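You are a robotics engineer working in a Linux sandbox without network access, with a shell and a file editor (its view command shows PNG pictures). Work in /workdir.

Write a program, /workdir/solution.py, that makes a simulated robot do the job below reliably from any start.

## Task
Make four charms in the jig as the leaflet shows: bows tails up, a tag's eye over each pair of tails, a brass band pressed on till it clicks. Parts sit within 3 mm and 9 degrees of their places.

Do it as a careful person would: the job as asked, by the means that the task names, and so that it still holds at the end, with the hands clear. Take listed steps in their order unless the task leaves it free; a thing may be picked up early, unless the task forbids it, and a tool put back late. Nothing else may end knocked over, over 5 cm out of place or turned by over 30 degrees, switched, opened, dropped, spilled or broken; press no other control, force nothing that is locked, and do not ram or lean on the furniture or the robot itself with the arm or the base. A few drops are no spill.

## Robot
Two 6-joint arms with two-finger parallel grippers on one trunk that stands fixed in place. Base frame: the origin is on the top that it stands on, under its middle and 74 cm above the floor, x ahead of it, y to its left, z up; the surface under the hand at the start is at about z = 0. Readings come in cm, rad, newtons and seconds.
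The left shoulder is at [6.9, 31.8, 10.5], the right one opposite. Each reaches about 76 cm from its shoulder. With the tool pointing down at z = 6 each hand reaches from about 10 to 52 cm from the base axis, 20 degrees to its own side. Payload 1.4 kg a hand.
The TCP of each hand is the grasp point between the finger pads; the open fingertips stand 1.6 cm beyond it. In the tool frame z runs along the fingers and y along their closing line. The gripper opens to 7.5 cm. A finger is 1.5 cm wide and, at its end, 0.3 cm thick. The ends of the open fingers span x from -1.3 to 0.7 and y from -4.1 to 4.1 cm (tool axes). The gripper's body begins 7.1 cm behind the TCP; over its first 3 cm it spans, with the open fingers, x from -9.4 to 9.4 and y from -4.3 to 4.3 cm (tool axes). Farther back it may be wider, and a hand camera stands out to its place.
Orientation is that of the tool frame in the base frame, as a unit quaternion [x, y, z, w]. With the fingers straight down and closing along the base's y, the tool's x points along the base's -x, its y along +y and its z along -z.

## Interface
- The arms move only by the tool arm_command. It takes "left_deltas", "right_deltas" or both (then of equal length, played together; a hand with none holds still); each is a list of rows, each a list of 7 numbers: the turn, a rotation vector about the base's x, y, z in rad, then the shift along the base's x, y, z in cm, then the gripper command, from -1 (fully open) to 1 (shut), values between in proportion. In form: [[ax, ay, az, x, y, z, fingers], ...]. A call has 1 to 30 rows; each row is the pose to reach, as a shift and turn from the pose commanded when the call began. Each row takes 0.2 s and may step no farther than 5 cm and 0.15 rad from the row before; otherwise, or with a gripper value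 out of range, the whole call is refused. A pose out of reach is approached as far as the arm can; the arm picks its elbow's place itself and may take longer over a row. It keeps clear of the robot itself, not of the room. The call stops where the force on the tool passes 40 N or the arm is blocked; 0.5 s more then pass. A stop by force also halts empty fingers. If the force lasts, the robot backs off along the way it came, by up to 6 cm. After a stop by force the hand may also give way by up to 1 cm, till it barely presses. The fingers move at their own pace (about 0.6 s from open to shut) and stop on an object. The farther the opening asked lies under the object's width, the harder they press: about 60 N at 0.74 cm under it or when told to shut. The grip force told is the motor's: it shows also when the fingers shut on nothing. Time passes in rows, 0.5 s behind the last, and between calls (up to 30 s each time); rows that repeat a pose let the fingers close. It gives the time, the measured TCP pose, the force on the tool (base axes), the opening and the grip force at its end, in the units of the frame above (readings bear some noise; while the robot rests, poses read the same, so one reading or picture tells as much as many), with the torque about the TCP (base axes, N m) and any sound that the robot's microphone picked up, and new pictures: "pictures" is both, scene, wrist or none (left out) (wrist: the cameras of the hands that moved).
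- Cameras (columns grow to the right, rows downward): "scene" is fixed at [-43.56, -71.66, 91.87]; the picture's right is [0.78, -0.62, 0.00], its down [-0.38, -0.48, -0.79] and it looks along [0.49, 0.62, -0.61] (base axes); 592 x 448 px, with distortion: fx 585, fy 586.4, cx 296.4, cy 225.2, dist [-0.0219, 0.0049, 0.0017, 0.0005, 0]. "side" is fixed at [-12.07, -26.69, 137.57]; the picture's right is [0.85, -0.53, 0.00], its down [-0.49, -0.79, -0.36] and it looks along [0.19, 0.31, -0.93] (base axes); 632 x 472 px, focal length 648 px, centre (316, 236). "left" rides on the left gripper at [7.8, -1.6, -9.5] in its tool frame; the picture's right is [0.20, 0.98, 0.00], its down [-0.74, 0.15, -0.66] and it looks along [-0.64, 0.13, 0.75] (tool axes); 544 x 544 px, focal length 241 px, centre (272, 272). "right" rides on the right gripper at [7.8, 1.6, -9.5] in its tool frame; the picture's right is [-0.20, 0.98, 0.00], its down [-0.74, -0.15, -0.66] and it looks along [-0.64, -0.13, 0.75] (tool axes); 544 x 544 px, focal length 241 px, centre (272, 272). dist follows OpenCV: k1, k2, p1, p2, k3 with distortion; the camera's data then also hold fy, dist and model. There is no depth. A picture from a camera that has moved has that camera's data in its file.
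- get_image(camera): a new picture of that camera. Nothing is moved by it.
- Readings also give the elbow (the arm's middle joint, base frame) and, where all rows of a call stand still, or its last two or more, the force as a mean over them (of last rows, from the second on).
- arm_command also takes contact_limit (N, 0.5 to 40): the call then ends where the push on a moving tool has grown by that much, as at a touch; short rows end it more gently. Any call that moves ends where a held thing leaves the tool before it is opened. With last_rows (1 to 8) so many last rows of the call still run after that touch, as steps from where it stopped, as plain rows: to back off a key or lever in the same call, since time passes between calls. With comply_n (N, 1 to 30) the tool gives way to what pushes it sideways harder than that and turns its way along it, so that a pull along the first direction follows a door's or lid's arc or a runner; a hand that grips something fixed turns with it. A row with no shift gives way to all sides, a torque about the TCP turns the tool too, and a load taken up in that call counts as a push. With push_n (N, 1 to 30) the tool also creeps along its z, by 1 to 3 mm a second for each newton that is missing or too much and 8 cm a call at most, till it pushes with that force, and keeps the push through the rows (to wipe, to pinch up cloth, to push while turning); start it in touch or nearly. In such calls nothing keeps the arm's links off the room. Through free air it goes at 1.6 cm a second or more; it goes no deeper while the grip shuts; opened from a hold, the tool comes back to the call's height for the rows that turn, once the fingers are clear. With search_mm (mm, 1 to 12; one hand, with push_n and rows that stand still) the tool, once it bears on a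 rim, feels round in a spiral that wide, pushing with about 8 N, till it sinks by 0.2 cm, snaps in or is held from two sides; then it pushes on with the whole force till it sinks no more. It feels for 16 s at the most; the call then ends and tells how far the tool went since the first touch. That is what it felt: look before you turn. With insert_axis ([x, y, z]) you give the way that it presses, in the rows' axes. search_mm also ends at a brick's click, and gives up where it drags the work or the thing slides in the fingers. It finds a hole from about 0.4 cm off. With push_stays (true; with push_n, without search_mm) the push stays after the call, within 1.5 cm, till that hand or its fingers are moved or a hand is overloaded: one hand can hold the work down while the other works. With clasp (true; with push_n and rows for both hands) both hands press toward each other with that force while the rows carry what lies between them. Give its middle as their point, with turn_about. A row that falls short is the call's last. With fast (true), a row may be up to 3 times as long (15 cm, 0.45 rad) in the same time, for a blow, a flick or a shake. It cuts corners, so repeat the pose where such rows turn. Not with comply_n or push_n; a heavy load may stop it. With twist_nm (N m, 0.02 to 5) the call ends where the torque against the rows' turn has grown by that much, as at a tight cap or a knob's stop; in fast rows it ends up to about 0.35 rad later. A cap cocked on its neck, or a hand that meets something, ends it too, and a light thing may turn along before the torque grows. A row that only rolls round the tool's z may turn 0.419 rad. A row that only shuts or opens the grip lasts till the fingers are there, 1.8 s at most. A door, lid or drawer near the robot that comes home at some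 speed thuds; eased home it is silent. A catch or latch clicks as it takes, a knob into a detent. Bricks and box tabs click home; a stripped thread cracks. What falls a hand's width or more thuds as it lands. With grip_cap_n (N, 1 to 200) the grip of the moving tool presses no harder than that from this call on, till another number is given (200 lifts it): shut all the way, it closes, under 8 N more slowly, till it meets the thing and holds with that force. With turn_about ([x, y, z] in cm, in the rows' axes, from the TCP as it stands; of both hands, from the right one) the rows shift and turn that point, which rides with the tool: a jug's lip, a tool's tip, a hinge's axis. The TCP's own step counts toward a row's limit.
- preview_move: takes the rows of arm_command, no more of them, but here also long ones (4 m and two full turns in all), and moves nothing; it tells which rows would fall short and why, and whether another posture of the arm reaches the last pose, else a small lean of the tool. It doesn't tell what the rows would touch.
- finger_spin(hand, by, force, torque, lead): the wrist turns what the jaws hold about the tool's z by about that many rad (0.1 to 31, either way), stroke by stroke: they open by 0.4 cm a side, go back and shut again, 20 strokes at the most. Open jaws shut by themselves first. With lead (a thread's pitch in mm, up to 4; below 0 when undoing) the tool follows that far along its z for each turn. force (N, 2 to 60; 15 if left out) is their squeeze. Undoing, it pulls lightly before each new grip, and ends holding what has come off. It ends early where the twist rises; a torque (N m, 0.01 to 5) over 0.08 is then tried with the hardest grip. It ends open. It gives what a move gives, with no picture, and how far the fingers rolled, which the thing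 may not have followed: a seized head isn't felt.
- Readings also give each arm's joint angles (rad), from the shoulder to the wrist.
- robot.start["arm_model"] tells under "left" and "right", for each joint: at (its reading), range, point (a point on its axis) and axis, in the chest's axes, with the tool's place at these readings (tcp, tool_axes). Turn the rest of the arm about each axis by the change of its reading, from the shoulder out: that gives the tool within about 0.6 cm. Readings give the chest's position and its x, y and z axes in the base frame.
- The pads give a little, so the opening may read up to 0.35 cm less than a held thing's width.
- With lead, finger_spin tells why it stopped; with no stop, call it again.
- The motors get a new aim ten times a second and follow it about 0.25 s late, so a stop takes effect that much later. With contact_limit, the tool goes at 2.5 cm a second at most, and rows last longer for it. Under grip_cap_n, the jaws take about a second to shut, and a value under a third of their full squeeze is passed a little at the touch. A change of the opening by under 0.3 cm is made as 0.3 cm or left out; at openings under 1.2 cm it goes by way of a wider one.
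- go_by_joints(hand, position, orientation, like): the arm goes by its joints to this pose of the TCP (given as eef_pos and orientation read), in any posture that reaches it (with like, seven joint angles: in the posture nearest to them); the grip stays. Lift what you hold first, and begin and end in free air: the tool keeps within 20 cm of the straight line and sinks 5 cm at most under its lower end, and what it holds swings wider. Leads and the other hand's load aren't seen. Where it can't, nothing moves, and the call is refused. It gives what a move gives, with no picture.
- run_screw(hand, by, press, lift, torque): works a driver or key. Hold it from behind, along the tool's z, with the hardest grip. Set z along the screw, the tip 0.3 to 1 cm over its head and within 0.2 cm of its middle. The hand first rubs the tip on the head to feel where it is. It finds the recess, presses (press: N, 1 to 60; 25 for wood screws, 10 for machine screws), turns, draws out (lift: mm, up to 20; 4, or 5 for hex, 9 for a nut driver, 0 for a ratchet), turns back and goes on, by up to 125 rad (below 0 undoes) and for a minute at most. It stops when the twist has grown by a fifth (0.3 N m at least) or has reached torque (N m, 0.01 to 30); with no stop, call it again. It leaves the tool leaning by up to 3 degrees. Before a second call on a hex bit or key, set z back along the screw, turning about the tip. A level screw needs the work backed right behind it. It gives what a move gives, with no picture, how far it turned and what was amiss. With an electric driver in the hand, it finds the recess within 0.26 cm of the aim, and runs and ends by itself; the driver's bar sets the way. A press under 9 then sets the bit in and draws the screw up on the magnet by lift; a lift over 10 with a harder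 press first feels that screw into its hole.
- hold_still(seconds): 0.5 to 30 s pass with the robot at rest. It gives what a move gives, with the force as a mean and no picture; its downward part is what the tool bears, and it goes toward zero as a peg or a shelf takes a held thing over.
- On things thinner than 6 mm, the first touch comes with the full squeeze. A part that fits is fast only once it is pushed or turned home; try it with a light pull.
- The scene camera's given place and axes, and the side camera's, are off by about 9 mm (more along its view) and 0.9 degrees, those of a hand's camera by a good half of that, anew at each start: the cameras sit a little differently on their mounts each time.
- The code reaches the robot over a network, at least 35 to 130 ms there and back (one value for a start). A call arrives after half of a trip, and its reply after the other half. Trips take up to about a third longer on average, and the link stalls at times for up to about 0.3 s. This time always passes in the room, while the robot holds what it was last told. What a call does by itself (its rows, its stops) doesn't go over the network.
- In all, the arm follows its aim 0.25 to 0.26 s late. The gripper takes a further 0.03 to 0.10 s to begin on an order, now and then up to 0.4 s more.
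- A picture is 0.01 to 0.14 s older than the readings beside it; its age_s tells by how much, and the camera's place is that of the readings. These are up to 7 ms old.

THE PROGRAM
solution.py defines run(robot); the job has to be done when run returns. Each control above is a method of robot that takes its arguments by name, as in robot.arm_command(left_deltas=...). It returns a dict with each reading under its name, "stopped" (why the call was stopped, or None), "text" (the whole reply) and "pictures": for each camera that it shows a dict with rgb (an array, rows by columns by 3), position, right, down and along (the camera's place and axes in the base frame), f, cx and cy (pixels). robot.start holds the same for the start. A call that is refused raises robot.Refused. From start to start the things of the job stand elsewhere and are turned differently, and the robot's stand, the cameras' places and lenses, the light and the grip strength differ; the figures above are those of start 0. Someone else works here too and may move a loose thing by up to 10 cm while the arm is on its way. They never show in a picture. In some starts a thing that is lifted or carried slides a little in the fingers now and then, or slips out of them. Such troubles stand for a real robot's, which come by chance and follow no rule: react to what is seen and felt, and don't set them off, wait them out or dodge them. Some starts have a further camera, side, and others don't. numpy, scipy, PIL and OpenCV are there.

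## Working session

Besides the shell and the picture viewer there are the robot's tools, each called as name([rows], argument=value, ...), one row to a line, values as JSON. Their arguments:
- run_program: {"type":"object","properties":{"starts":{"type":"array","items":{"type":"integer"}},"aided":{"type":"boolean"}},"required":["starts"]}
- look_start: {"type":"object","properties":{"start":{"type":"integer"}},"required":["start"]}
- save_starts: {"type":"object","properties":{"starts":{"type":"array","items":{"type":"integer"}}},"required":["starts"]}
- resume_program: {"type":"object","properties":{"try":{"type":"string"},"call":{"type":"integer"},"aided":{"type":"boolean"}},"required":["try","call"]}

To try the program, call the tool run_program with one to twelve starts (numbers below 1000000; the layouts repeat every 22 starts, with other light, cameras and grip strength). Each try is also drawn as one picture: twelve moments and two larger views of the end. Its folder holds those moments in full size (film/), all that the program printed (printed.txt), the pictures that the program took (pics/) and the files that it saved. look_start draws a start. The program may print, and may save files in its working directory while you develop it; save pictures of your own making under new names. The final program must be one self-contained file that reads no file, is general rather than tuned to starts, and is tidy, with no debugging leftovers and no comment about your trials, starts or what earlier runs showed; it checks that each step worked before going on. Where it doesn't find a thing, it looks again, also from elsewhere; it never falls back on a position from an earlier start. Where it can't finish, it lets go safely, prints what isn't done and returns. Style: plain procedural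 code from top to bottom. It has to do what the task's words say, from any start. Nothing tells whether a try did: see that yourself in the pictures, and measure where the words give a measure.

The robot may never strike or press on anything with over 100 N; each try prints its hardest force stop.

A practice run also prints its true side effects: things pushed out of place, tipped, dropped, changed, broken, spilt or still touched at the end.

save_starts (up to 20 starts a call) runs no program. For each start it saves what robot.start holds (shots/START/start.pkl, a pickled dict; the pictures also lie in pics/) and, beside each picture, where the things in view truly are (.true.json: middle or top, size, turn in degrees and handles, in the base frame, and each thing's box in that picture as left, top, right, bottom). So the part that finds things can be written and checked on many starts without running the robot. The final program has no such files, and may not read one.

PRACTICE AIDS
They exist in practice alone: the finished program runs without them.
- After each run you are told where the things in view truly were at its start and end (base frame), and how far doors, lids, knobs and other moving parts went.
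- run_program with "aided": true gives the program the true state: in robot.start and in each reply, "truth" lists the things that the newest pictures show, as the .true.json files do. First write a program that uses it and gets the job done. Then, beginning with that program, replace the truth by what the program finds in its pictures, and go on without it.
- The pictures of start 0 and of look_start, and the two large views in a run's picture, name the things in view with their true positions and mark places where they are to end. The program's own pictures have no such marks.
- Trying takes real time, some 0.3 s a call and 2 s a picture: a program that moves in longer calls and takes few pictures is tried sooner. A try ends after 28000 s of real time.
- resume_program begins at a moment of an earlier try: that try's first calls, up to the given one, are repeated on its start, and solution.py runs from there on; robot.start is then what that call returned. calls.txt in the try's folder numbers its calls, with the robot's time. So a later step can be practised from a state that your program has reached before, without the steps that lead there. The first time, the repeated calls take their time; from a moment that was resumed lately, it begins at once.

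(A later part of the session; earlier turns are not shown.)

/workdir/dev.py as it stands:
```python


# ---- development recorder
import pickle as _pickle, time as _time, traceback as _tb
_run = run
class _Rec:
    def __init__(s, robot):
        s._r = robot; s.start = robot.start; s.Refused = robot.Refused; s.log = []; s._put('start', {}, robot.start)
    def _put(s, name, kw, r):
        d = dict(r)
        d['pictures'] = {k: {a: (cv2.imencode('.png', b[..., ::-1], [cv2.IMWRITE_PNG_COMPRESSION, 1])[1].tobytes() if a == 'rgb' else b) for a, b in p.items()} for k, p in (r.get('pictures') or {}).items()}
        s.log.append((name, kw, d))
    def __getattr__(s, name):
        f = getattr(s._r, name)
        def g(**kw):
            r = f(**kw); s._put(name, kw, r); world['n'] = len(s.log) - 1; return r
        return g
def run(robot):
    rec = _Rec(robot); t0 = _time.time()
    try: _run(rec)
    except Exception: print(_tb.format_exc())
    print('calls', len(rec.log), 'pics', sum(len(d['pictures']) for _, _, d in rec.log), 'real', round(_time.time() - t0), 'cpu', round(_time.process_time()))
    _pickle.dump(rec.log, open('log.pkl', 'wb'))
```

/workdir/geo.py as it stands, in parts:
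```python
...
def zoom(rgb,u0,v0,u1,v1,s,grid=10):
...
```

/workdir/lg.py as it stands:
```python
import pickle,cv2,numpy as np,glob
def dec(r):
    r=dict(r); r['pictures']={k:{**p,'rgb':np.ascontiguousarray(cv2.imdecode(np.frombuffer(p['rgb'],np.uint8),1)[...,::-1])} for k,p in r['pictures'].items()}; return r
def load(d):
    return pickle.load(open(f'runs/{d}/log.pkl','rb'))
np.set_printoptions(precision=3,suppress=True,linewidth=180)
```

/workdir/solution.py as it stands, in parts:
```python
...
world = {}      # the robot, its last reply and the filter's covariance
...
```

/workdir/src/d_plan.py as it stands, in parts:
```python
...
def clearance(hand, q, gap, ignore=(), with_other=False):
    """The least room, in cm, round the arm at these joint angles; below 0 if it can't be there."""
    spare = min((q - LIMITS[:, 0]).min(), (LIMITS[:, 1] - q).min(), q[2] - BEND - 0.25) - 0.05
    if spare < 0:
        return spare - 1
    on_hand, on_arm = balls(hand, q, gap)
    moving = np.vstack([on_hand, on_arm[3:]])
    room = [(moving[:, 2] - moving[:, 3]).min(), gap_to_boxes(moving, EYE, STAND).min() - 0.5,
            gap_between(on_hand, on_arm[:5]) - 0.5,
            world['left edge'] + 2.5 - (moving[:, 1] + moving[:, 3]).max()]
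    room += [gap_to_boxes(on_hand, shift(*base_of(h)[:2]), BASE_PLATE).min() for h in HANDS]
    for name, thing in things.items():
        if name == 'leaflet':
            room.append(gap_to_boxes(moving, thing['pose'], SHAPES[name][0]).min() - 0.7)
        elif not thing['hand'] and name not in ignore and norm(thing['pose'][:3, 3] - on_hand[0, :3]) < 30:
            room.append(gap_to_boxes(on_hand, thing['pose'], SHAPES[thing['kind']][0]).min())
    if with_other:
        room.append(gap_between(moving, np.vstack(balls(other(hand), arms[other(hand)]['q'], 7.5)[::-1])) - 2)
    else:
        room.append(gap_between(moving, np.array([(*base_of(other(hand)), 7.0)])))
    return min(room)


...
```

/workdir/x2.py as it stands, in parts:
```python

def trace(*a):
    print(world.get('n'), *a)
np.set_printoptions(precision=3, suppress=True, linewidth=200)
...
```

```bash
cd /workdir && time python3 t2.py "[0,3,10]" p
```

```text
0 (np.float64(75.0), np.float64(-49.5)) 77.5 -48.0
bands [(array([25.5, -7.5,  0.8]), 5), (array([33.4, -8.2,  0. ]), 6), (array([38.7, 14.1,  0. ]), 4), (array([36.6,  3.7,  0. ]), 8), (array([37.9, 12.1,  0. ]), 1)]
    [(37.3, 3.7, 0.5), (33.8, -7.3, 0.5), (39.4, 14.2, 0.5), (26.2, -7.4, 1.3)]
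    bow 0 ['0.4 l 0', '0.3 l 0', '0.2 l 0', '0.2 l 0']
    bow 1 ['0.4 l 0', '0.3 l 0', '0.2 l 0', '0.2 l 0']
    bow 2 ['0.4 l 0', '0.3 l 0', '0.2 l 0', '0.2 l 0']
    bow 3 ['0.4 l 0', '0.3 l 0', '0.2 l 0', '0.2 l 0']
0.766845703125
    tag 0 ['0.4 l 0', '0.4 l 0', '1.3 l 9', '1.0 l 9']
    tag 1 ['0.5 l 0', '0.5 l 0', '1.3 l 9', '1.1 l 9']
    tag 2 ['0.5 l 0', '0.5 l 0', '1.3 l 9', '1.1 l 9']
    tag 3 ['0.5 l 0', '0.5 l 0', '0.6 r 0', '0.6 r 0']
0.15062189102172852
    band 0 ['0.6 l 0', '1.2 l 9', '0.6 l 0', '0.6 l 0', '0.6 l 0']
    band 1 ['0.6 l 0', '1.2 l 9', '0.6 l 0', '0.6 l 0', '0.6 l 0']
    band 2 ['0.6 l 0', '1.2 l 9', '0.6 l 0', '0.6 l 0', '0.6 l 0']
    band 3 ['0.6 r 0', '0.6 r 0', '0.7 l 0', '0.6 l 0', '0.6 l 0']
2.994574546813965
3 (np.float64(47.5), np.float64(-73.0)) 46.5 -77.0
bands [(array([ 16.1, -12.3,   0. ]), 3), (array([ 32.2, -22.1,   0. ]), 6), (array([ 33.6, -42.9,   0. ]), 5), (array([ 33.4, -53.2,   0. ]), 5)]
    [(32.4, -22.6, 0.5), (33.7, -43.6, 0.5), (33.5, -54.0, 0.5), (16.1, -12.9, 0.5)]
    bow 0 ['0.3 r 0', '0.9 l 9', '0.4 r 0', '0.3 r 0']
    bow 1 ['0.3 r 0', '0.8 r 0', '0.3 r 0', '0.3 r 0']
    bow 2 ['0.3 r 0', '0.7 r 0', '0.3 r 0', '0.3 r 0']
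    bow 3 ['0.3 r 0', '0.7 r 0', '0.3 r 0', '0.3 r 0']
1.125087022781372
    tag 0 ['-', '0.5 r 0', '0.5 r 0', '0.5 r 0']
    tag 1 ['-', '0.5 r 0', '0.5 r 0', '0.5 r 0']
    tag 2 ['-', '0.5 r 0', '0.5 r 0', '0.5 r 0']
    tag 3 ['-', '0.4 r 0', '0.4 r 0', '0.5 r 0']
0.14898228645324707
    band 0 ['0.6 r 0', '0.6 r 0', '0.6 r 0', '0.6 r 0']
    band 1 ['0.5 r 0', '0.6 r 0', '0.6 r 0', '0.6 r 0']
    band 2 ['0.5 r 0', '0.6 r 0', '0.5 r 0', '0.5 r 0']
    band 3 ['0.5 r 0', '0.6 r 0', '0.5 r 0', '0.5 r 0']
1.924304485321045
10 (np.float64(67.5), np.float64(-38.0)) 86.5 -38.0
bands [(array([ 18.6, -20.6,   0. ]), 3), (array([ 26.1, -18.8,   0. ]), 5), (array([22.2,  7.4,  0. ]), 5), (array([28.4,  4.1,  0. ]), 6)]
    [(28.6, 4.3, 0.5), (26.5, -18.7, 0.5), (18.8, -20.6, 0.5), (22.2, 7.7, 0.5)]
    bow 0 ['0.5 l 0', '0.5 l 0', '0.5 l 0', '0.6 l 0']
    bow 1 ['0.4 l 0', '0.4 l 0', '0.4 l 0', '0.4 l 0']
    bow 2 ['0.3 l 0', '0.3 l 0', '0.3 l 0', '0.3 l 0']
    bow 3 ['0.3 l 0', '0.3 l 0', '0.3 l 0', '0.3 l 0']
0.6687440872192383
    tag 0 ['-', '-', '-', '-']
    tag 1 ['-', '-', '-', '-']
    tag 2 ['1.7 l -19', '1.7 l -19', '0.5 l 0', '0.5 l 0']
    tag 3 ['1.7 l -19', '1.7 l -19', '0.6 l 0', '0.6 l 0']
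0.19121360778808594
    band 0 ['2.9 l -19', '3.0 l -29', '0.8 l 0', '0.8 l 0']
    band 1 ['2.9 l -19', '3.2 l -29', '0.7 l 0', '0.7 l 0']
    band 2 ['2.1 l 20', '2.2 r 29', '0.5 l 0', '0.5 l 0']
    band 3 ['1.3 r -9', '1.3 r -9', '0.6 l 0', '0.6 l 0']
2.4529590606689453
real	0m24.869s
user	0m24.456s
sys	0m0.273s
```

View /workdir/start0/pics/000_scene.png

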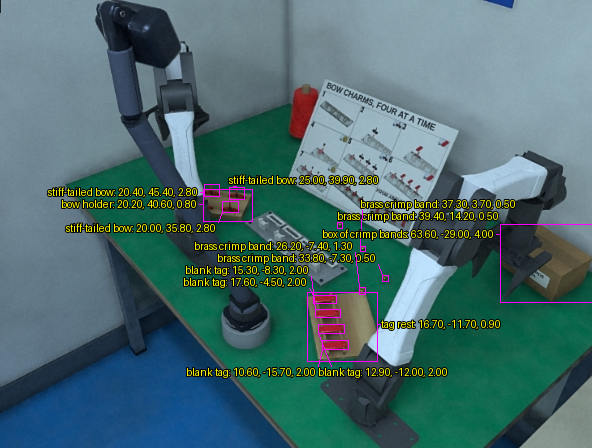

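```bash
cd /workdir && sed -i "s/world\['left edge'\] + 2.5 - /world['left edge'] + 0.5 - /" src/d_plan.py && python3 - <<'E'
import re
s=open('x2.py').read()
s=s.replace("""def trace(*a):
    print(world.get('n'), *a)""","""_tf = open('trace.txt', 'w')
def trace(*a):
    print(world.get('n'), *a, file=_tf, flush=True)
    if a[0] in ('PLAN', 'RESULT', 'closed', 'press', 'eased'): print(world.get('n'), *a)""")
open('x2.py','w').write(s)
E
cat src/*.py x2.py dev.py > solution.py && python3 -c "import solution" && rm -f trace.txt
```

```text
(no output)
```

run_program(starts=[0], aided=true)

```text
start 0: the program ran to its end; ended at 111 s after 86 calls; force stops 0; side effects: none; picture: runs/008_start0/film.png
truly, at the start (base frame, cm): stiff-tailed bow middle [15.5, 41.3, 2.8], turned -50.0 degrees; blank tag middle [17.6, -4.5, 2.0], turned -32.0 degrees; stiff-tailed bow middle [20.0, 35.8, 2.8], turned -50.0 degrees; blank tag middle [15.3, -8.3, 2.0], turned -32.0 degrees; stiff-tailed bow middle [20.4, 45.4, 2.8], turned -50.0 degrees; blank tag middle [12.9, -12.0, 2.0], turned -32.0 degrees; stiff-tailed bow middle [25.0, 39.9, 2.8], turned -50.0 degrees; blank tag middle [10.6, -15.7, 2.0], turned -32.0 degrees; brass crimp band middle [33.8, -7.3, 0.5], turned 39.0 degrees; brass crimp band middle [26.2, -7.4, 1.3], turned -97.0 degrees; brass crimp band middle [39.4, 14.2, 0.5], turned 19.0 degrees; brass crimp band middle [37.3, 3.7, 0.5], turned 178.0 degrees; bow holder middle [20.2, 40.6, 0.8], turned -50.0 degrees; box of crimp bands middle [63.6, -29.0, 4.0], turned -96.0 degrees; tag rest middle [16.7, -11.7, 0.9], turned -122.0 degrees
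truly, at the end (base frame, cm): stiff-tailed bow middle [15.5, 41.3, 2.8], turned -50.0 degrees; blank tag middle [25.0, 24.8, 2.8], turned -2.0 degrees; stiff-tailed bow middle [20.1, 35.8, 2.8], turned -50.0 degrees; blank tag middle [15.3, -8.3, 2.0], turned -32.0 degrees; stiff-tailed bow middle [20.4, 45.4, 2.8], turned -50.0 degrees; blank tag middle [12.9, -12.0, 2.0], turned -32.0 degrees; stiff-tailed bow middle [26.9, 24.8, 2.8], turned -90.0 degrees; blank tag middle [10.6, -15.7, 2.0], turned -32.0 degrees; brass crimp band middle [26.9, 24.8, 3.5], turned 35.0 degrees; brass crimp band middle [37.3, 3.7, 0.5], turned 178.0 degrees; bow holder middle [20.2, 40.6, 0.8], turned -50.0 degrees; leaflet middle [53.8, 19.2, 13.3], turned -83.0 degrees; tag rest middle [16.7, -11.7, 0.9], turned -122.0 degrees; dish middle [27.1, -86.0, 1.3], turned 0.0 degrees
10 PLAN bow slot3 0.1719680127011609 left [ 0. -0. -1.] 0.0
17 closed tool [24.588 39.37   4.49 ] aim-read [ 0.055  0.092 -0.067] F [-1.4 -0.8  0.7] gap 0.18 59.5 None []
31 RESULT bow 0 [ 0.008 -0.005 -0.    -0.058 -0.021  0.001]
31 PLAN tag berth0 0.427736970436027 left [ 0.  0. -1.] 0.0
38 closed tool [17.027 -5.076  2.978] aim-read [ 0.055 -0.061  0.035] F [ 0.   0.9 -0.4] gap 1.69 60.1 None []
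54 RESULT tag 0 [ 0.02   0.033 -0.014  0.227  0.003 -0.007]
54 PLAN band found2 0.5134144714893785 left [ 0. -0. -1.] 0.2617993877991494
61 closed tool [38.673 13.447  1.72 ] aim-read [ 0.369  0.125 -0.759] F [-1.6 -0.4  2.5] gap 1.12 59.8 None []
74 press tool [26.367 24.365  4.868] aim-read [ 0.069 -0.367 -0.784] F [0.9 1.5 7.7] gap 1.12 60.3 None []
75 press tool [26.368 24.369  4.861] aim-read [ 0.069 -0.387 -1.174] F [ 1.1  0.7 11.6] gap 1.12 59.3 None []
76 press tool [26.355 24.361  4.852] aim-read [ 0.079 -0.357 -1.544] F [ 2.9  1.2 14. ] gap 1.12 60.6 None []
77 press tool [26.337 24.372  4.841] aim-read [ 0.099 -0.397 -1.924] F [ 1.4  0.3 17.2] gap 1.12 61.0 None []
78 press tool [26.338 24.371  4.834] aim-read [ 0.119 -0.397 -2.304] F [-0.7  1.5 20.8] gap 1.12 60.4 None []
79 press tool [26.341 24.363  4.828] aim-read [ 0.119 -0.367 -2.684] F [ 1.4  1.5 22.7] gap 1.1 60.0 None []
80 press tool [26.333 24.403  4.729] aim-read [ 0.109 -0.397 -2.954] F [ 0.6  0.4 25.3] gap 1.1 60.1 None ['heard: snap']
81 press tool [26.34  24.399  4.714] aim-read [ 0.299 -0.427 -3.164] F [ 0.6  1.5 28. ] gap 1.1 60.3 None []
82 eased tool [26.526 24.489  5.064] aim-read [-0.19 -0.09 -0.35] F [ 0.8 -0.1  3.6] gap 1.1 60.2 None []
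85 RESULT band 0 [-0.001 -0.002  0.262 -0.067 -0.066  0.001]
calls 87 pics 89 real 393 cpu 11
```

```bash
cd /workdir && ls runs/008_start0 && grep -v "align \(jig\|holder\|rest\|leaflet\)" runs/008_start0/trace.txt | cut -c1-210
```

```text
calls.txt
film
film.png
log.pkl
pics
printed.txt
solution.py
trace.txt
6 mount left 0.9916666666666667
6 mount right 0.9833333333333333
6 fixture leaflet 0.8720286 [43.5 17.5]
6 travel left [20.142 44.142 16.   ] 1
7 travel right [ 20.142 -44.142  16.   ] 1
8 travel left [23.678 47.678 20.   ] 1
9 travel right [ 23.678 -47.678  20.   ] 1
10 edges 79.0 -48.5
10 fixture holder 0.93035007 [20.  40.5]
10 fixture rest 0.9142651 [ 16. -12.]
10 bands [(array([25.5, -8. ,  0.8]), 5), (array([32.9, -7.9,  0. ]), 5), (array([38.6, 14.2,  0. ]), 4), (array([36.6,  3.4,  0. ]), 3)]
10 PLAN bow slot3 0.1719680127011609 left [ 0. -0. -1.] 0.0
10 travel left [24.69  39.542 10.5  ] 1
11 align bow slot3 19 1.0 1.1 [ 0.017 -0.004 -0.    -0.167 -0.04  -0.003] [0.007 0.02  0.03  0.078 0.018 0.03 ]
12 align bow slot3 27 0.96 0.7 [ 0.004 -0.    -0.    -0.004 -0.01  -0.007] [0.005 0.019 0.03  0.075 0.012 0.027]
12 miss [0.08  0.325 0.002] [-0.006  0.003 -0.006] [2.8 1.9 1.2]
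13 align bow slot3 27 0.96 0.4 [ 0.003  0.     0.     0.005 -0.001 -0.003] [0.004 0.019 0.03  0.074 0.011 0.025]
13 miss [0.097 0.259 0.252] [-0.005 -0.006 -0.007] [-3.2 -0.8 -1. ]
14 align bow slot3 27 1.0 1.1 [-0.001  0.001  0.     0.01   0.014  0.003] [0.004 0.019 0.03  0.073 0.01  0.025]
14 miss [-0.145  0.021  0.112] [ 0.001 -0.001 -0.001] [-1.4 -0.4 -0.3]
15 align bow slot3 27 1.0 2.5 [-0.001  0.001  0.001  0.026  0.005  0.016] [0.003 0.019 0.03  0.073 0.009 0.024]
15 miss [-0.125  0.014 -0.26 ] [ 0.    -0.001 -0.002] [ 1.8 -0.6  1.8]
16 align bow slot3 27 1.0 0.1 [-0.    -0.001  0.     0.01   0.003  0.   ] [0.003 0.019 0.03  0.072 0.009 0.023]
16 miss [-0.065 -0.017  0.019] [-0.    -0.     0.001] [4.1 1.1 0.8]
17 closed tool [24.588 39.37   4.49 ] aim-read [ 0.055  0.092 -0.067] F [-1.4 -0.8  0.7] gap 0.18 59.5 None []
17 align bow slot3 0 0.0 0.0 [0. 0. 0. 0. 0. 0.] [0.02  0.02  0.03  0.081 0.081 0.032]
17 in hand [-0.003 -0.003  0.     0.036 -0.064  0.102]
18 align bow slot3 0 0.0 0.0 [0. 0. 0. 0. 0. 0.] [0.02  0.02  0.03  0.081 0.081 0.032]
18 lifted tool [24.669 39.401  6.061] aim-read [-0.016  0.067  0.235] F [ 1.7  0.3 -2.4] gap 0.18 60.6 None []
19 travel left [26.656 24.5   10.5  ] 1
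20 align bow slot3 0 0.0 0.0 [0. 0. 0. 0. 0. 0.] [0.02  0.02  0.03  0.081 0.081 0.032]
20 in hand [-0.003 -0.003  0.     0.036 -0.064  0.102]
21 align bow slot3 0 0.0 0.0 [0. 0. 0. 0. 0. 0.] [0.02  0.02  0.03  0.081 0.081 0.032]
21 miss [-0.19  -0.046 -0.156] [ 0.     0.011 -0.003] [ 0.2 -0.1  2.2]
22 align bow slot3 0 0.0 0.0 [0. 0. 0. 0. 0. 0.] [0.02  0.02  0.03  0.081 0.081 0.032]
22 miss [-0.073 -0.031  0.066] [ 0.     0.002 -0.001] [0.5 1.  0.3]
23 align bow slot3 0 0.0 0.0 [0. 0. 0. 0. 0. 0.] [0.02  0.02  0.03  0.081 0.081 0.032]
23 miss [ 0.117  0.015 -0.065] [ 0.001 -0.002 -0.001] [-0.7 -0.4  0.4]
24 align bow slot3 0 0.0 0.0 [0. 0. 0. 0. 0. 0.] [0.02  0.02  0.03  0.081 0.081 0.032]
24 miss [ 0.064  0.021 -0.012] [ 0.    -0.001 -0.002] [ 1.5 -0.9  1. ]
25 align bow slot3 0 0.0 0.0 [0. 0. 0. 0. 0. 0.] [0.02  0.02  0.03  0.081 0.081 0.032]
25 miss [0.058 0.016 0.124] [-0.    -0.006 -0.002] [-1.5  0.8  0.4]
26 align bow slot3 0 0.0 0.0 [0. 0. 0. 0. 0. 0.] [0.02  0.02  0.03  0.081 0.081 0.032]
26 miss [0.019 0.036 0.132] [-0.001 -0.003 -0.002] [1.3 0.2 0.5]
27 align bow slot3 0 0.0 0.0 [0. 0. 0. 0. 0. 0.] [0.02  0.02  0.03  0.081 0.081 0.032]
27 down 0.5 tool [26.389 24.435  5.188] aim-read [ 0.11  -0.099 -0.239] F [-0.3 -0.5  2.2] gap 0.18 59.8 None []
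27 left [ 0.135  0.013 -0.765] in hand [-0.003 -0.003  0.     0.036 -0.064  0.102]
28 align bow slot3 0 0.0 0.0 [0. 0. 0. 0. 0. 0.] [0.02  0.02  0.03  0.081 0.081 0.032]
28 down 0.0 tool [26.378 24.42   4.548] aim-read [ 0.25  -0.072 -0.351] F [-0.1  0.6  1.8] gap 0.18 59.9 None []
28 left [ 0.146  0.025 -0.127] in hand [-0.003 -0.003  0.     0.036 -0.064  0.102]
29 opened tool [26.578 24.328  4.345] aim-read [ 0.05   0.018 -0.151] F [ 0.2 -0.6  0.5] gap 1.28 0.0 None []
29 align bow 0 26 0.85 0.3 [ 0.003 -0.006 -0.    -0.063 -0.025 -0.006] [0.006 0.019 0.03  0.075 0.015 0.021]
30 align bow 0 20 1.0 0.3 [0.003 0.    0.    0.008 0.001 0.001] [0.004 0.019 0.03  0.074 0.011 0.021]
31 align bow 0 19 1.0 1.3 [ 0.003  0.001  0.     0.004 -0.011  0.004] [0.004 0.019 0.03  0.073 0.011 0.024]
31 RESULT bow 0 [ 0.008 -0.005 -0.    -0.058 -0.021  0.001]
31 PLAN tag berth0 0.427736970436027 left [ 0.  0. -1.] 0.0
31 travel left [17.081 -4.857 10.5  ] 1
32 align tag berth0 49 0.82 0.6 [ 0.     0.001 -0.003  0.033 -0.119 -0.013] [0.003 0.003 0.006 0.02  0.007 0.023]
33 align tag berth0 49 0.82 1.6 [-0.     0.001  0.     0.006  0.005 -0.026] [0.003 0.003 0.004 0.019 0.007 0.021]
33 miss [-0.125  0.087 -0.285] [0.006 0.001 0.002] [ 0.1 -0.1  1. ]
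34 align tag berth0 49 0.82 1.6 [ 0.     0.001  0.001  0.006  0.008 -0.023] [0.003 0.003 0.003 0.017 0.006 0.02 ]
34 miss [0.049 0.089 0.054] [ 0.001 -0.004  0.002] [ 1.4 -3.4  0.9]
35 align tag berth0 49 0.82 3.9 [ 0.     0.001  0.002 -0.001 -0.001 -0.036] [0.003 0.003 0.003 0.018 0.007 0.019]
35 miss [ 0.136 -0.048 -0.071] [-0.     0.002 -0.   ] [ 0.  -0.9  1.4]
36 align tag berth0 49 0.78 2.4 [ 0.     0.001  0.    -0.001  0.009 -0.028] [0.003 0.003 0.003 0.017 0.006 0.019]
36 miss [ 0.145 -0.081  0.059] [ 0.001 -0.    -0.001] [-0.9  0.8  0.1]
37 align tag berth0 49 0.76 2.2 [ 0.     0.001  0.     0.002  0.002 -0.027] [0.003 0.003 0.003 0.017 0.006 0.018]
37 miss [0.066 0.104 0.045] [ 0.001  0.002 -0.003] [ 0.   2.7 -0.9]
38 closed tool [17.027 -5.076  2.978] aim-read [ 0.055 -0.061  0.035] F [ 0.   0.9 -0.4] gap 1.69 60.1 None []
38 align tag berth0 24 1.0 10.1 [ 0.004  0.056  0.011  0.051 -0.089 -0.025] [0.018 0.006 0.005 0.02  0.01  0.029]
38 in hand [0.003 0.057 0.015 0.043 0.029 0.029]
39 align tag berth0 24 0.88 0.5 [ 0.007 -0.    -0.002 -0.001 -0.004 -0.009] [0.017 0.005 0.004 0.02  0.009 0.027]
39 lifted tool [16.954 -4.987  4.546] aim-read [ 0.091 -0.147  0.458] F [ 0.3  1.  -0.5] gap 1.69 60.3 None []
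40 travel left [24.194 24.45  10.5  ] 1
41 align tag berth0 24 0.71 1.1 [ 0.003 -0.004  0.001  0.01   0.003 -0.001] [0.016 0.005 0.004 0.02  0.009 0.027]
41 align bow 0 0 0.0 0.0 [0. 0. 0. 0. 0. 0.] [0.004 0.019 0.03  0.074 0.02  0.024]
41 in hand [0.013 0.054 0.013 0.051 0.03  0.018]
42 align tag berth0 24 0.71 0.8 [ 0.003 -0.003 -0.001  0.001  0.001  0.001] [0.015 0.005 0.003 0.019 0.008 0.026]
42 align bow 0 0 0.0 0.0 [0. 0. 0. 0. 0. 0.] [0.004 0.019 0.03  0.074 0.019 0.021]
42 miss [-0.069  0.018 -0.282] [ 0.005  0.011 -0.002] [ 3.4 -2.4  1.6]
43 align tag berth0 24 0.71 1.0 [ 0.005 -0.004 -0.001  0.002  0.001 -0.006] [0.015 0.005 0.003 0.019 0.009 0.025]
43 align bow 0 0 0.0 0.0 [0. 0. 0. 0. 0. 0.] [0.004 0.019 0.03  0.074 0.019 0.021]
43 miss [ 0.114 -0.124  0.205] [0.005 0.001 0.005] [-3.9 -0.4 -1.8]
44 align tag berth0 24 0.71 0.8 [ 0.004 -0.003 -0.001  0.002  0.001 -0.003] [0.014 0.005 0.003 0.018 0.008 0.025]
44 align bow 0 0 0.0 0.0 [0. 0. 0. 0. 0. 0.] [0.004 0.019 0.03  0.074 0.019 0.021]
44 miss [ 0.003 -0.023 -0.155] [0.003 0.007 0.002] [ 1.2 -1.2  1.4]
45 align tag berth0 24 0.79 1.0 [ 0.003 -0.002 -0.001  0.009 -0.001  0.002] [0.014 0.004 0.003 0.018 0.008 0.024]
45 align bow 0 0 0.0 0.0 [0. 0. 0. 0. 0. 0.] [0.004 0.019 0.03  0.074 0.019 0.021]
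45 miss [ 0.026 -0.044  0.153] [ 0.008 -0.001 -0.002] [-1.9 -0.4  0.1]
46 align tag berth0 24 0.79 1.0 [ 0.003 -0.002 -0.001  0.008 -0.002  0.003] [0.013 0.004 0.003 0.017 0.008 0.024]
46 align bow 0 0 0.0 0.0 [0. 0. 0. 0. 0. 0.] [0.004 0.019 0.03  0.074 0.019 0.021]
46 miss [0.04  0.049 0.149] [ 0.003 -0.001 -0.003] [0.  0.2 1.1]
47 align tag berth0 24 0.79 1.0 [ 0.002 -0.002 -0.     0.008 -0.001  0.004] [0.013 0.004 0.003 0.017 0.007 0.023]
47 align bow 0 0 0.0 0.0 [0. 0. 0. 0. 0. 0.] [0.004 0.019 0.03  0.074 0.019 0.021]
47 miss [ 0.046 -0.065  0.06 ] [ 0.005 -0.002 -0.003] [-1.  -0.1 -1.4]
48 align tag berth0 24 0.79 0.7 [ 0.002 -0.003  0.     0.001 -0.    -0.   ] [0.012 0.004 0.003 0.017 0.007 0.023]
48 align bow 0 0 0.0 0.0 [0. 0. 0. 0. 0. 0.] [0.004 0.019 0.03  0.074 0.019 0.02 ]
48 miss [-0.03   0.082 -0.071] [-0.003  0.005  0.002] [ 1.3 -0.9 -0.3]
49 align tag berth0 24 0.83 0.2 [ 0.002 -0.001  0.    -0.001 -0.001 -0.003] [0.012 0.004 0.003 0.016 0.007 0.023]
49 down 1.6 tool [24.589 24.331  5.679] aim-read [-0.071  0.089 -0.242] F [-3.1  1.2  0.2] gap 1.69 60.2 None []
49 left [-0.164  0.086 -1.864] in hand [ 0.036  0.039  0.009  0.074  0.035 -0.005]
50 align tag berth0 20 0.75 0.8 [ 0.002 -0.001  0.001 -0.006 -0.002 -0.003] [0.012 0.004 0.002 0.016 0.007 0.022]
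50 down 0.8 tool [24.409 24.431  4.632] aim-read [-0.056  0.045 -0.276] F [-0.2  0.4  0.8] gap 1.69 60.2 None []
50 left [ 0.017 -0.011 -0.818] in hand [ 0.038  0.039  0.009  0.073  0.035 -0.005]
51 align tag berth0 20 0.8 0.8 [ 0.002 -0.001  0.001  0.006 -0.002  0.001] [0.012 0.004 0.002 0.016 0.007 0.022]
51 down 0.0 tool [24.517 24.503  3.834] aim-read [-0.147 -0.045 -0.275] F [-0.9 -0.3  2.7] gap 1.69 59.8 None []
51 left [-0.092 -0.081 -0.018] in hand [ 0.04   0.038  0.009  0.076  0.036 -0.007]
52 opened tool [24.366 24.555  3.625] aim-read [ 0.003 -0.095 -0.065] F [ 1.3 -0.8 -0.3] gap 2.68 0.0 None []
52 align tag 0 39 0.79 4.4 [ 0.015  0.025 -0.017  0.243 -0.01  -0.015] [0.018 0.006 0.005 0.017 0.007 0.019]
53 align tag 0 42 0.9 2.0 [ 0.004  0.006  0.002 -0.008  0.017 -0.013] [0.017 0.005 0.004 0.015 0.006 0.02 ]
54 align tag 0 44 0.93 0.8 [ 0.001  0.004  0.    -0.004  0.001 -0.01 ] [0.016 0.005 0.004 0.015 0.007 0.022]
54 RESULT tag 0 [ 0.02   0.033 -0.014  0.227  0.003 -0.007]
54 PLAN band found2 0.5134144714893785 left [ 0. -0. -1.] 0.2617993877991494
54 travel left [38.632 14.161 10.5  ] 1
55 align band found2 36 0.97 0.5 [-0.002 -0.002 -0.    -0.08  -0.089  0.112] [0.005 0.006 0.006 0.054 0.023 0.136]
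56 align band found2 36 0.69 0.5 [ 0.001  0.002  0.     0.08  -0.025 -0.081] [0.005 0.006 0.006 0.061 0.02  0.106]
56 miss [-0.096 -0.01  -0.767] [ 0.     0.01  -0.007] [-1.8  0.6  0.5]
57 align band found2 36 0.78 1.6 [ 0.     0.001 -0.001 -0.017 -0.074  0.005] [0.005 0.006 0.006 0.053 0.016 0.084]
57 miss [0.091 0.056 0.046] [-0.    -0.004  0.002] [0.6 0.2 0.8]
58 align band found2 36 0.83 0.1 [-0.     0.001  0.     0.008  0.022 -0.014] [0.005 0.006 0.006 0.052 0.016 0.075]
58 miss [ 0.089  0.08  -0.395] [ 0.001 -0.001  0.002] [-1.5  0.5  2.7]
59 align band found2 36 0.56 0.6 [ 0.001  0.002  0.    -0.011  0.043 -0.023] [0.005 0.006 0.006 0.054 0.018 0.074]
59 miss [ 0.176  0.079 -0.114] [ 0.007  0.002 -0.002] [ 1.  -1.6  4.8]
60 align band found2 36 0.64 5.7 [ 0.    -0.     0.001  0.063  0.083  0.015] [0.005 0.006 0.006 0.051 0.017 0.069]
60 miss [ 0.177  0.057 -0.108] [ 0.004 -0.     0.   ] [-0.8 -0.4  3.7]
61 closed tool [38.673 13.447  1.72 ] aim-read [ 0.369  0.125 -0.759] F [-1.6 -0.4  2.5] gap 1.12 59.8 None []
61 align band found2 17 0.24 5.1 [ 0.003 -0.018  0.    -0.101 -0.132 -0.001] [0.019 0.019 0.03  0.031 0.023 0.03 ]
61 in hand [-0.003 -0.002 -0.     0.244  0.058  0.052]
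62 align band found2 18 0.28 8.9 [ 0.003 -0.019  0.    -0.18  -0.137 -0.01 ] [0.019 0.019 0.03  0.031 0.023 0.03 ]
62 lifted tool [39.033 13.53   2.841] aim-read [0.034 0.032 0.111] F [-0.5 -0.5 -1.1] gap 1.12 60.1 None []
63 travel left [26.38  24.254 10.5  ] 1
64 align band found2 15 0.47 14.4 [ 0.017 -0.009  0.    -0.134 -0.263 -0.007] [0.019 0.018 0.03  0.03  0.023 0.03 ]
64 align bow 0 12 0.75 7.7 [ 0.003  0.001  0.     0.014 -0.043  0.007] [0.004 0.019 0.03  0.073 0.015 0.023]
64 in hand [-0.003 -0.002 -0.     0.244  0.058  0.052]
65 align band found2 17 0.47 1.0 [-0.003 -0.008  0.    -0.072  0.004 -0.005] [0.019 0.019 0.03  0.031 0.022 0.03 ]
65 align bow 0 19 0.47 0.7 [-0.001 -0.001  0.    -0.007 -0.008 -0.005] [0.004 0.019 0.03  0.073 0.014 0.021]
65 miss [ 0.064  0.    -0.193] [ 0.003  0.011 -0.001] [ 0.4 -0.7  2.4]
66 align band found2 17 0.35 2.8 [ 0.    -0.003  0.    -0.128  0.002 -0.015] [0.019 0.018 0.03  0.031 0.028 0.03 ]
66 align bow 0 17 0.35 0.3 [-0.001 -0.001  0.    -0.002 -0.009 -0.002] [0.004 0.019 0.03  0.073 0.014 0.021]
66 miss [ 0.065 -0.072  0.102] [0.002 0.001 0.002] [-1.1 -0.8  0.9]
67 align band found2 17 0.47 1.4 [-0.002 -0.012 -0.    -0.079 -0.019 -0.005] [0.019 0.019 0.03  0.031 0.022 0.03 ]
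67 align bow 0 16 0.44 0.2 [-0.001 -0.001  0.     0.002 -0.009  0.   ] [0.004 0.019 0.03  0.073 0.014 0.021]
67 miss [-0.173  0.    -0.068] [-0.001  0.001  0.001] [-0.6 -1.6  0.1]
68 align band found2 17 0.24 4.2 [ 0.    -0.011  0.    -0.15  -0.036 -0.014] [0.019 0.019 0.03  0.032 0.023 0.031]
68 align bow 0 6 0.67 13.4 [ 0.004 -0.     0.    -0.001 -0.054  0.004] [0.004 0.019 0.03  0.073 0.015 0.021]
68 miss [-0.057 -0.054  0.048] [-0.    -0.004  0.002] [-0.3 -1.2  0.5]
69 align band found2 16 0.31 2.1 [ 0.001 -0.01  -0.    -0.078 -0.075 -0.003] [0.019 0.018 0.03  0.03  0.024 0.03 ]
69 align bow 0 6 0.5 2.0 [ 0.001 -0.     0.     0.    -0.021  0.001] [0.004 0.019 0.03  0.073 0.015 0.021]
69 miss [-0.012 -0.041  0.083] [ 0.    -0.006  0.001] [ 0.7 -0.9  0.6]
70 align band found2 16 0.5 16.4 [ 0.018 -0.005  0.    -0.172 -0.265 -0.013] [0.019 0.018 0.03  0.029 0.022 0.03 ]
70 down 1.4 tool [26.344 24.346  6.088] aim-read [-0.02  -0.122 -0.089] F [ 1.  -1.2  1.7] gap 1.12 59.7 None []
70 left [ 0.047 -0.115 -1.507] in hand [-0.003 -0.002 -0.     0.244  0.058  0.052]
71 align band found2 15 0.53 10.4 [ 0.012 -0.015  0.    -0.097 -0.228 -0.001] [0.019 0.017 0.03  0.029 0.021 0.03 ]
71 down 0.8 tool [26.379 24.242  5.505] aim-read [-0.003 -0.167 -0.206] F [1.6 0.1 1. ] gap 1.12 60.0 None []
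71 left [ 0.012 -0.011 -0.925] in hand [-0.003 -0.002 -0.     0.244  0.058  0.052]
72 align band found2 12 0.5 4.9 [ 0.003 -0.     0.    -0.165 -0.049 -0.019] [0.019 0.019 0.03  0.03  0.022 0.03 ]
72 down 0.4 tool [26.345 24.36   4.892] aim-read [ 0.034 -0.288 -0.114] F [-1.4  1.9  1.5] gap 1.12 60.0 None []
72 left [ 0.045 -0.129 -0.312] in hand [-0.003 -0.002 -0.     0.244  0.058  0.052]
73 align band found2 13 0.54 3.4 [ 0.002  0.003  0.    -0.138 -0.033 -0.016] [0.019 0.019 0.03  0.031 0.022 0.031]
73 down 0.0 tool [26.366 24.359  4.882] aim-read [ 0.059 -0.367 -0.414] F [1.  0.2 3.4] gap 1.12 59.8 None []
73 left [ 0.024 -0.13  -0.302] in hand [-0.003 -0.002 -0.     0.244  0.058  0.052]
74 press tool [26.367 24.365  4.868] aim-read [ 0.069 -0.367 -0.784] F [0.9 1.5 7.7] gap 1.12 60.3 None []
74 left [ 0.023 -0.136 -0.289]
75 press tool [26.368 24.369  4.861] aim-read [ 0.069 -0.387 -1.174] F [ 1.1  0.7 11.6] gap 1.12 59.3 None []
75 left [ 0.022 -0.141 -0.282]
76 press tool [26.355 24.361  4.852] aim-read [ 0.079 -0.357 -1.544] F [ 2.9  1.2 14. ] gap 1.12 60.6 None []
76 left [ 0.035 -0.133 -0.273]
77 press tool [26.337 24.372  4.841] aim-read [ 0.099 -0.397 -1.924] F [ 1.4  0.3 17.2] gap 1.12 61.0 None []
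77 left [ 0.053 -0.145 -0.262]
78 press tool [26.338 24.371  4.834] aim-read [ 0.119 -0.397 -2.304] F [-0.7  1.5 20.8] gap 1.12 60.4 None []
78 left [ 0.052 -0.144 -0.256]
79 press tool [26.341 24.363  4.828] aim-read [ 0.119 -0.367 -2.684] F [ 1.4  1.5 22.7] gap 1.1 60.0 None []
79 left [ 0.049 -0.137 -0.251]
80 press tool [26.333 24.403  4.729] aim-read [ 0.109 -0.397 -2.954] F [ 0.6  0.4 25.3] gap 1.1 60.1 None ['heard: snap']
80 left [ 0.057 -0.178 -0.151]
81 press tool [26.34  24.399  4.714] aim-read [ 0.299 -0.427 -3.164] F [ 0.6  1.5 28. ] gap 1.1 60.3 None []
81 left [ 0.049 -0.174 -0.137]
82 eased tool [26.526 24.489  5.064] aim-read [-0.19 -0.09 -0.35] F [ 0.8 -0.1  3.6] gap 1.1 60.2 None []
83 opened tool [26.527 24.439  5.054] aim-read [-0.19 -0.04 -0.34] F [-1.2  0.4  1. ] gap 2.11 0.1 None []
83 align band 0 30 0.37 0.1 [ 0.005 -0.001 -0.    -0.011 -0.039 -0.   ] [0.02  0.019 0.03  0.028 0.023 0.021]
84 align band 0 30 0.5 0.1 [ 0.006 -0.001 -0.    -0.043 -0.026  0.001] [0.019 0.02  0.03  0.028 0.021 0.021]
85 align band 0 30 0.67 0.2 [-0.001 -0.002 -0.    -0.082 -0.046  0.002] [0.02  0.019 0.03  0.025 0.02  0.022]
85 RESULT band 0 [-0.001 -0.002  0.262 -0.067 -0.066  0.001]
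```

View /workdir/runs/008_start0/film.png

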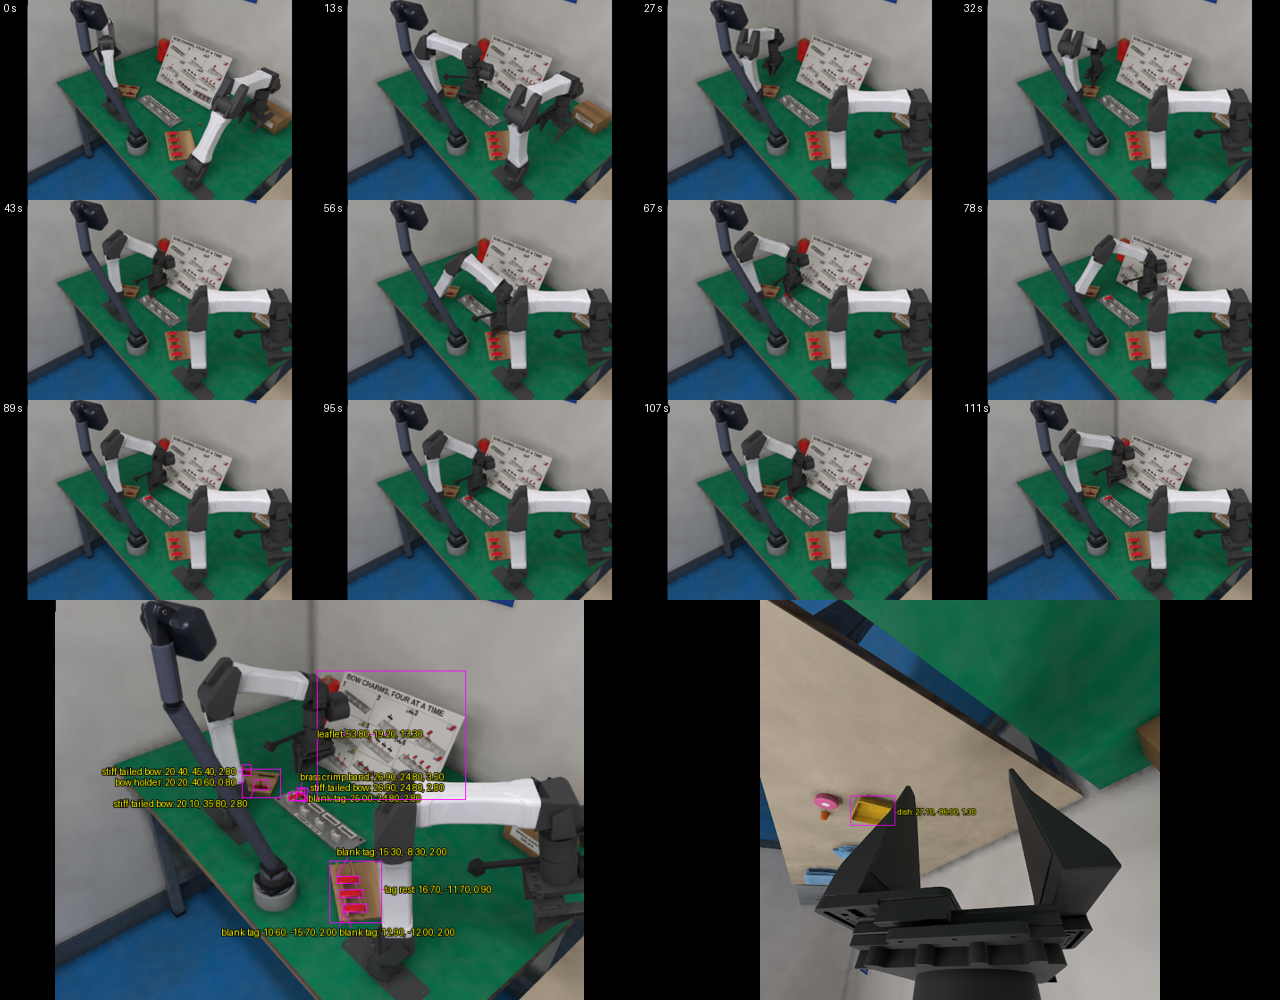

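```bash
cd /workdir && cat geo.py montage.py | head -60 && cat > cu.py <<'E'
# close-ups: python3 cu.py run "k list" out [win] [scale]
from lg import *
from geo import zoom
import sys
L=load(sys.argv[1]); ks=eval(sys.argv[2]); win=eval(sys.argv[4]) if len(sys.argv)>4 else (190,150,350,310); s=int(sys.argv[5]) if len(sys.argv)>5 else 3
ims=[]
for k in ks:
    r=dec(L[k][2])
    for h in ('left','right'):
        if h in r['pictures']:
            im=zoom(np.clip(255*(r['pictures'][h]['rgb']/255)**.7,0,255).astype(np.uint8),*win,s,0); cv2.putText(im,f'{k}{h[0]}',(4,18),0,.6,(255,255,0),2); ims.append(im)
n=max(1,1500//ims[0].shape[1])
while len(ims)%n and len(ims)>n: ims.append(ims[0]*0)
cv2.imwrite(sys.argv[3],np.vstack([np.hstack(ims[i:i+n]) for i in range(0,len(ims),n)])[...,::-1])
E
python3 cu.py 008_start0 "[11,14,16,17,18,20,26,28,29]" v/a.png && python3 cu.py 008_start0 "[32,37,38,41,42,48,50,51,52]" v/b.png && python3 cu.py 008_start0 "[55,57,60,61,64,69,72,83,85]" v/c.png
```

```text
import numpy as np, cv2
def back(pic,uv,z):
    uv=np.atleast_2d(np.array(uv,float))
    n=(uv-[pic['cx'],pic['cy']])/[pic['f'],pic.get('fy',pic['f'])]
    d=n[:,:1]*pic['right']+n[:,1:]*pic['down']+pic['along']
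    return pic['position']+d*((z-pic['position'][2])/d[:,2])[:,None]
def proj(pic,P):
    d=np.array(P,float)-pic['position']
    z=d@pic['along']
    return np.stack([pic['cx']+pic['f']*(d@pic['right'])/z,pic['cy']+pic.get('fy',pic['f'])*(d@pic['down'])/z],-1)
def ortho(pic,x0,x1,y0,y1,z,s):
    X,Y=np.meshgrid(x1-np.arange(int((x1-x0)*s))/s,y1-np.arange(int((y1-y0)*s))/s,indexing='ij')
    uv=proj(pic,np.stack([X,Y,0*X+z],-1)).astype(np.float32)
    return cv2.remap(pic['rgb'][...,::-1],uv[...,0],uv[...,1],cv2.INTER_CUBIC)
def zoom(rgb,u0,v0,u1,v1,s,grid=10):
    im=cv2.resize(np.ascontiguousarray(rgb[v0:v1,u0:u1,::-1]),None,fx=s,fy=s,interpolation=cv2.INTER_CUBIC)
    if grid:
        for u in range((u0//grid+1)*grid,u1,grid):
            x=int((u-u0+.5)*s); cv2.line(im,(x,0),(x,8),(0,255,255),1)
            if u%(grid*2)==0: cv2.putText(im,str(u),(x-12,20),0,.4,(0,255,255),1)
        for v in range((v0//grid+1)*grid,v1,grid):
            y=int((v-v0+.5)*s); cv2.line(im,(0,y),(8,y),(0,255,255),1)
            if v%(grid*2)==0: cv2.putText(im,str(v),(10,y+4),0,.4,(0,255,255),1)
    return im
import sys, cv2, numpy as np
def montage(files, cols, out, scale=1.0):
    ims=[cv2.imread(f) if isinstance(f,str) else f for f in files]
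    ims=[cv2.resize(i,None,fx=scale,fy=scale,interpolation=cv2.INTER_CUBIC if scale>1 else cv2.INTER_AREA) for i in ims]
    h=max(i.shape[0] for i in ims); w=max(i.shape[1] for i in ims)
    rows=(len(ims)+cols-1)//cols
    M=np.zeros((rows*h,cols*w,3),np.uint8)
    for k,i in enumerate(ims):
        M[k//cols*h:k//cols*h+i.shape[0],k%cols*w:k%cols*w+i.shape[1]]=i
    cv2.imwrite(out,M)
if __name__=='__main__':
    montage(sys.argv[4:],int(sys.argv[2]),sys.argv[1],float(sys.argv[3]))
```

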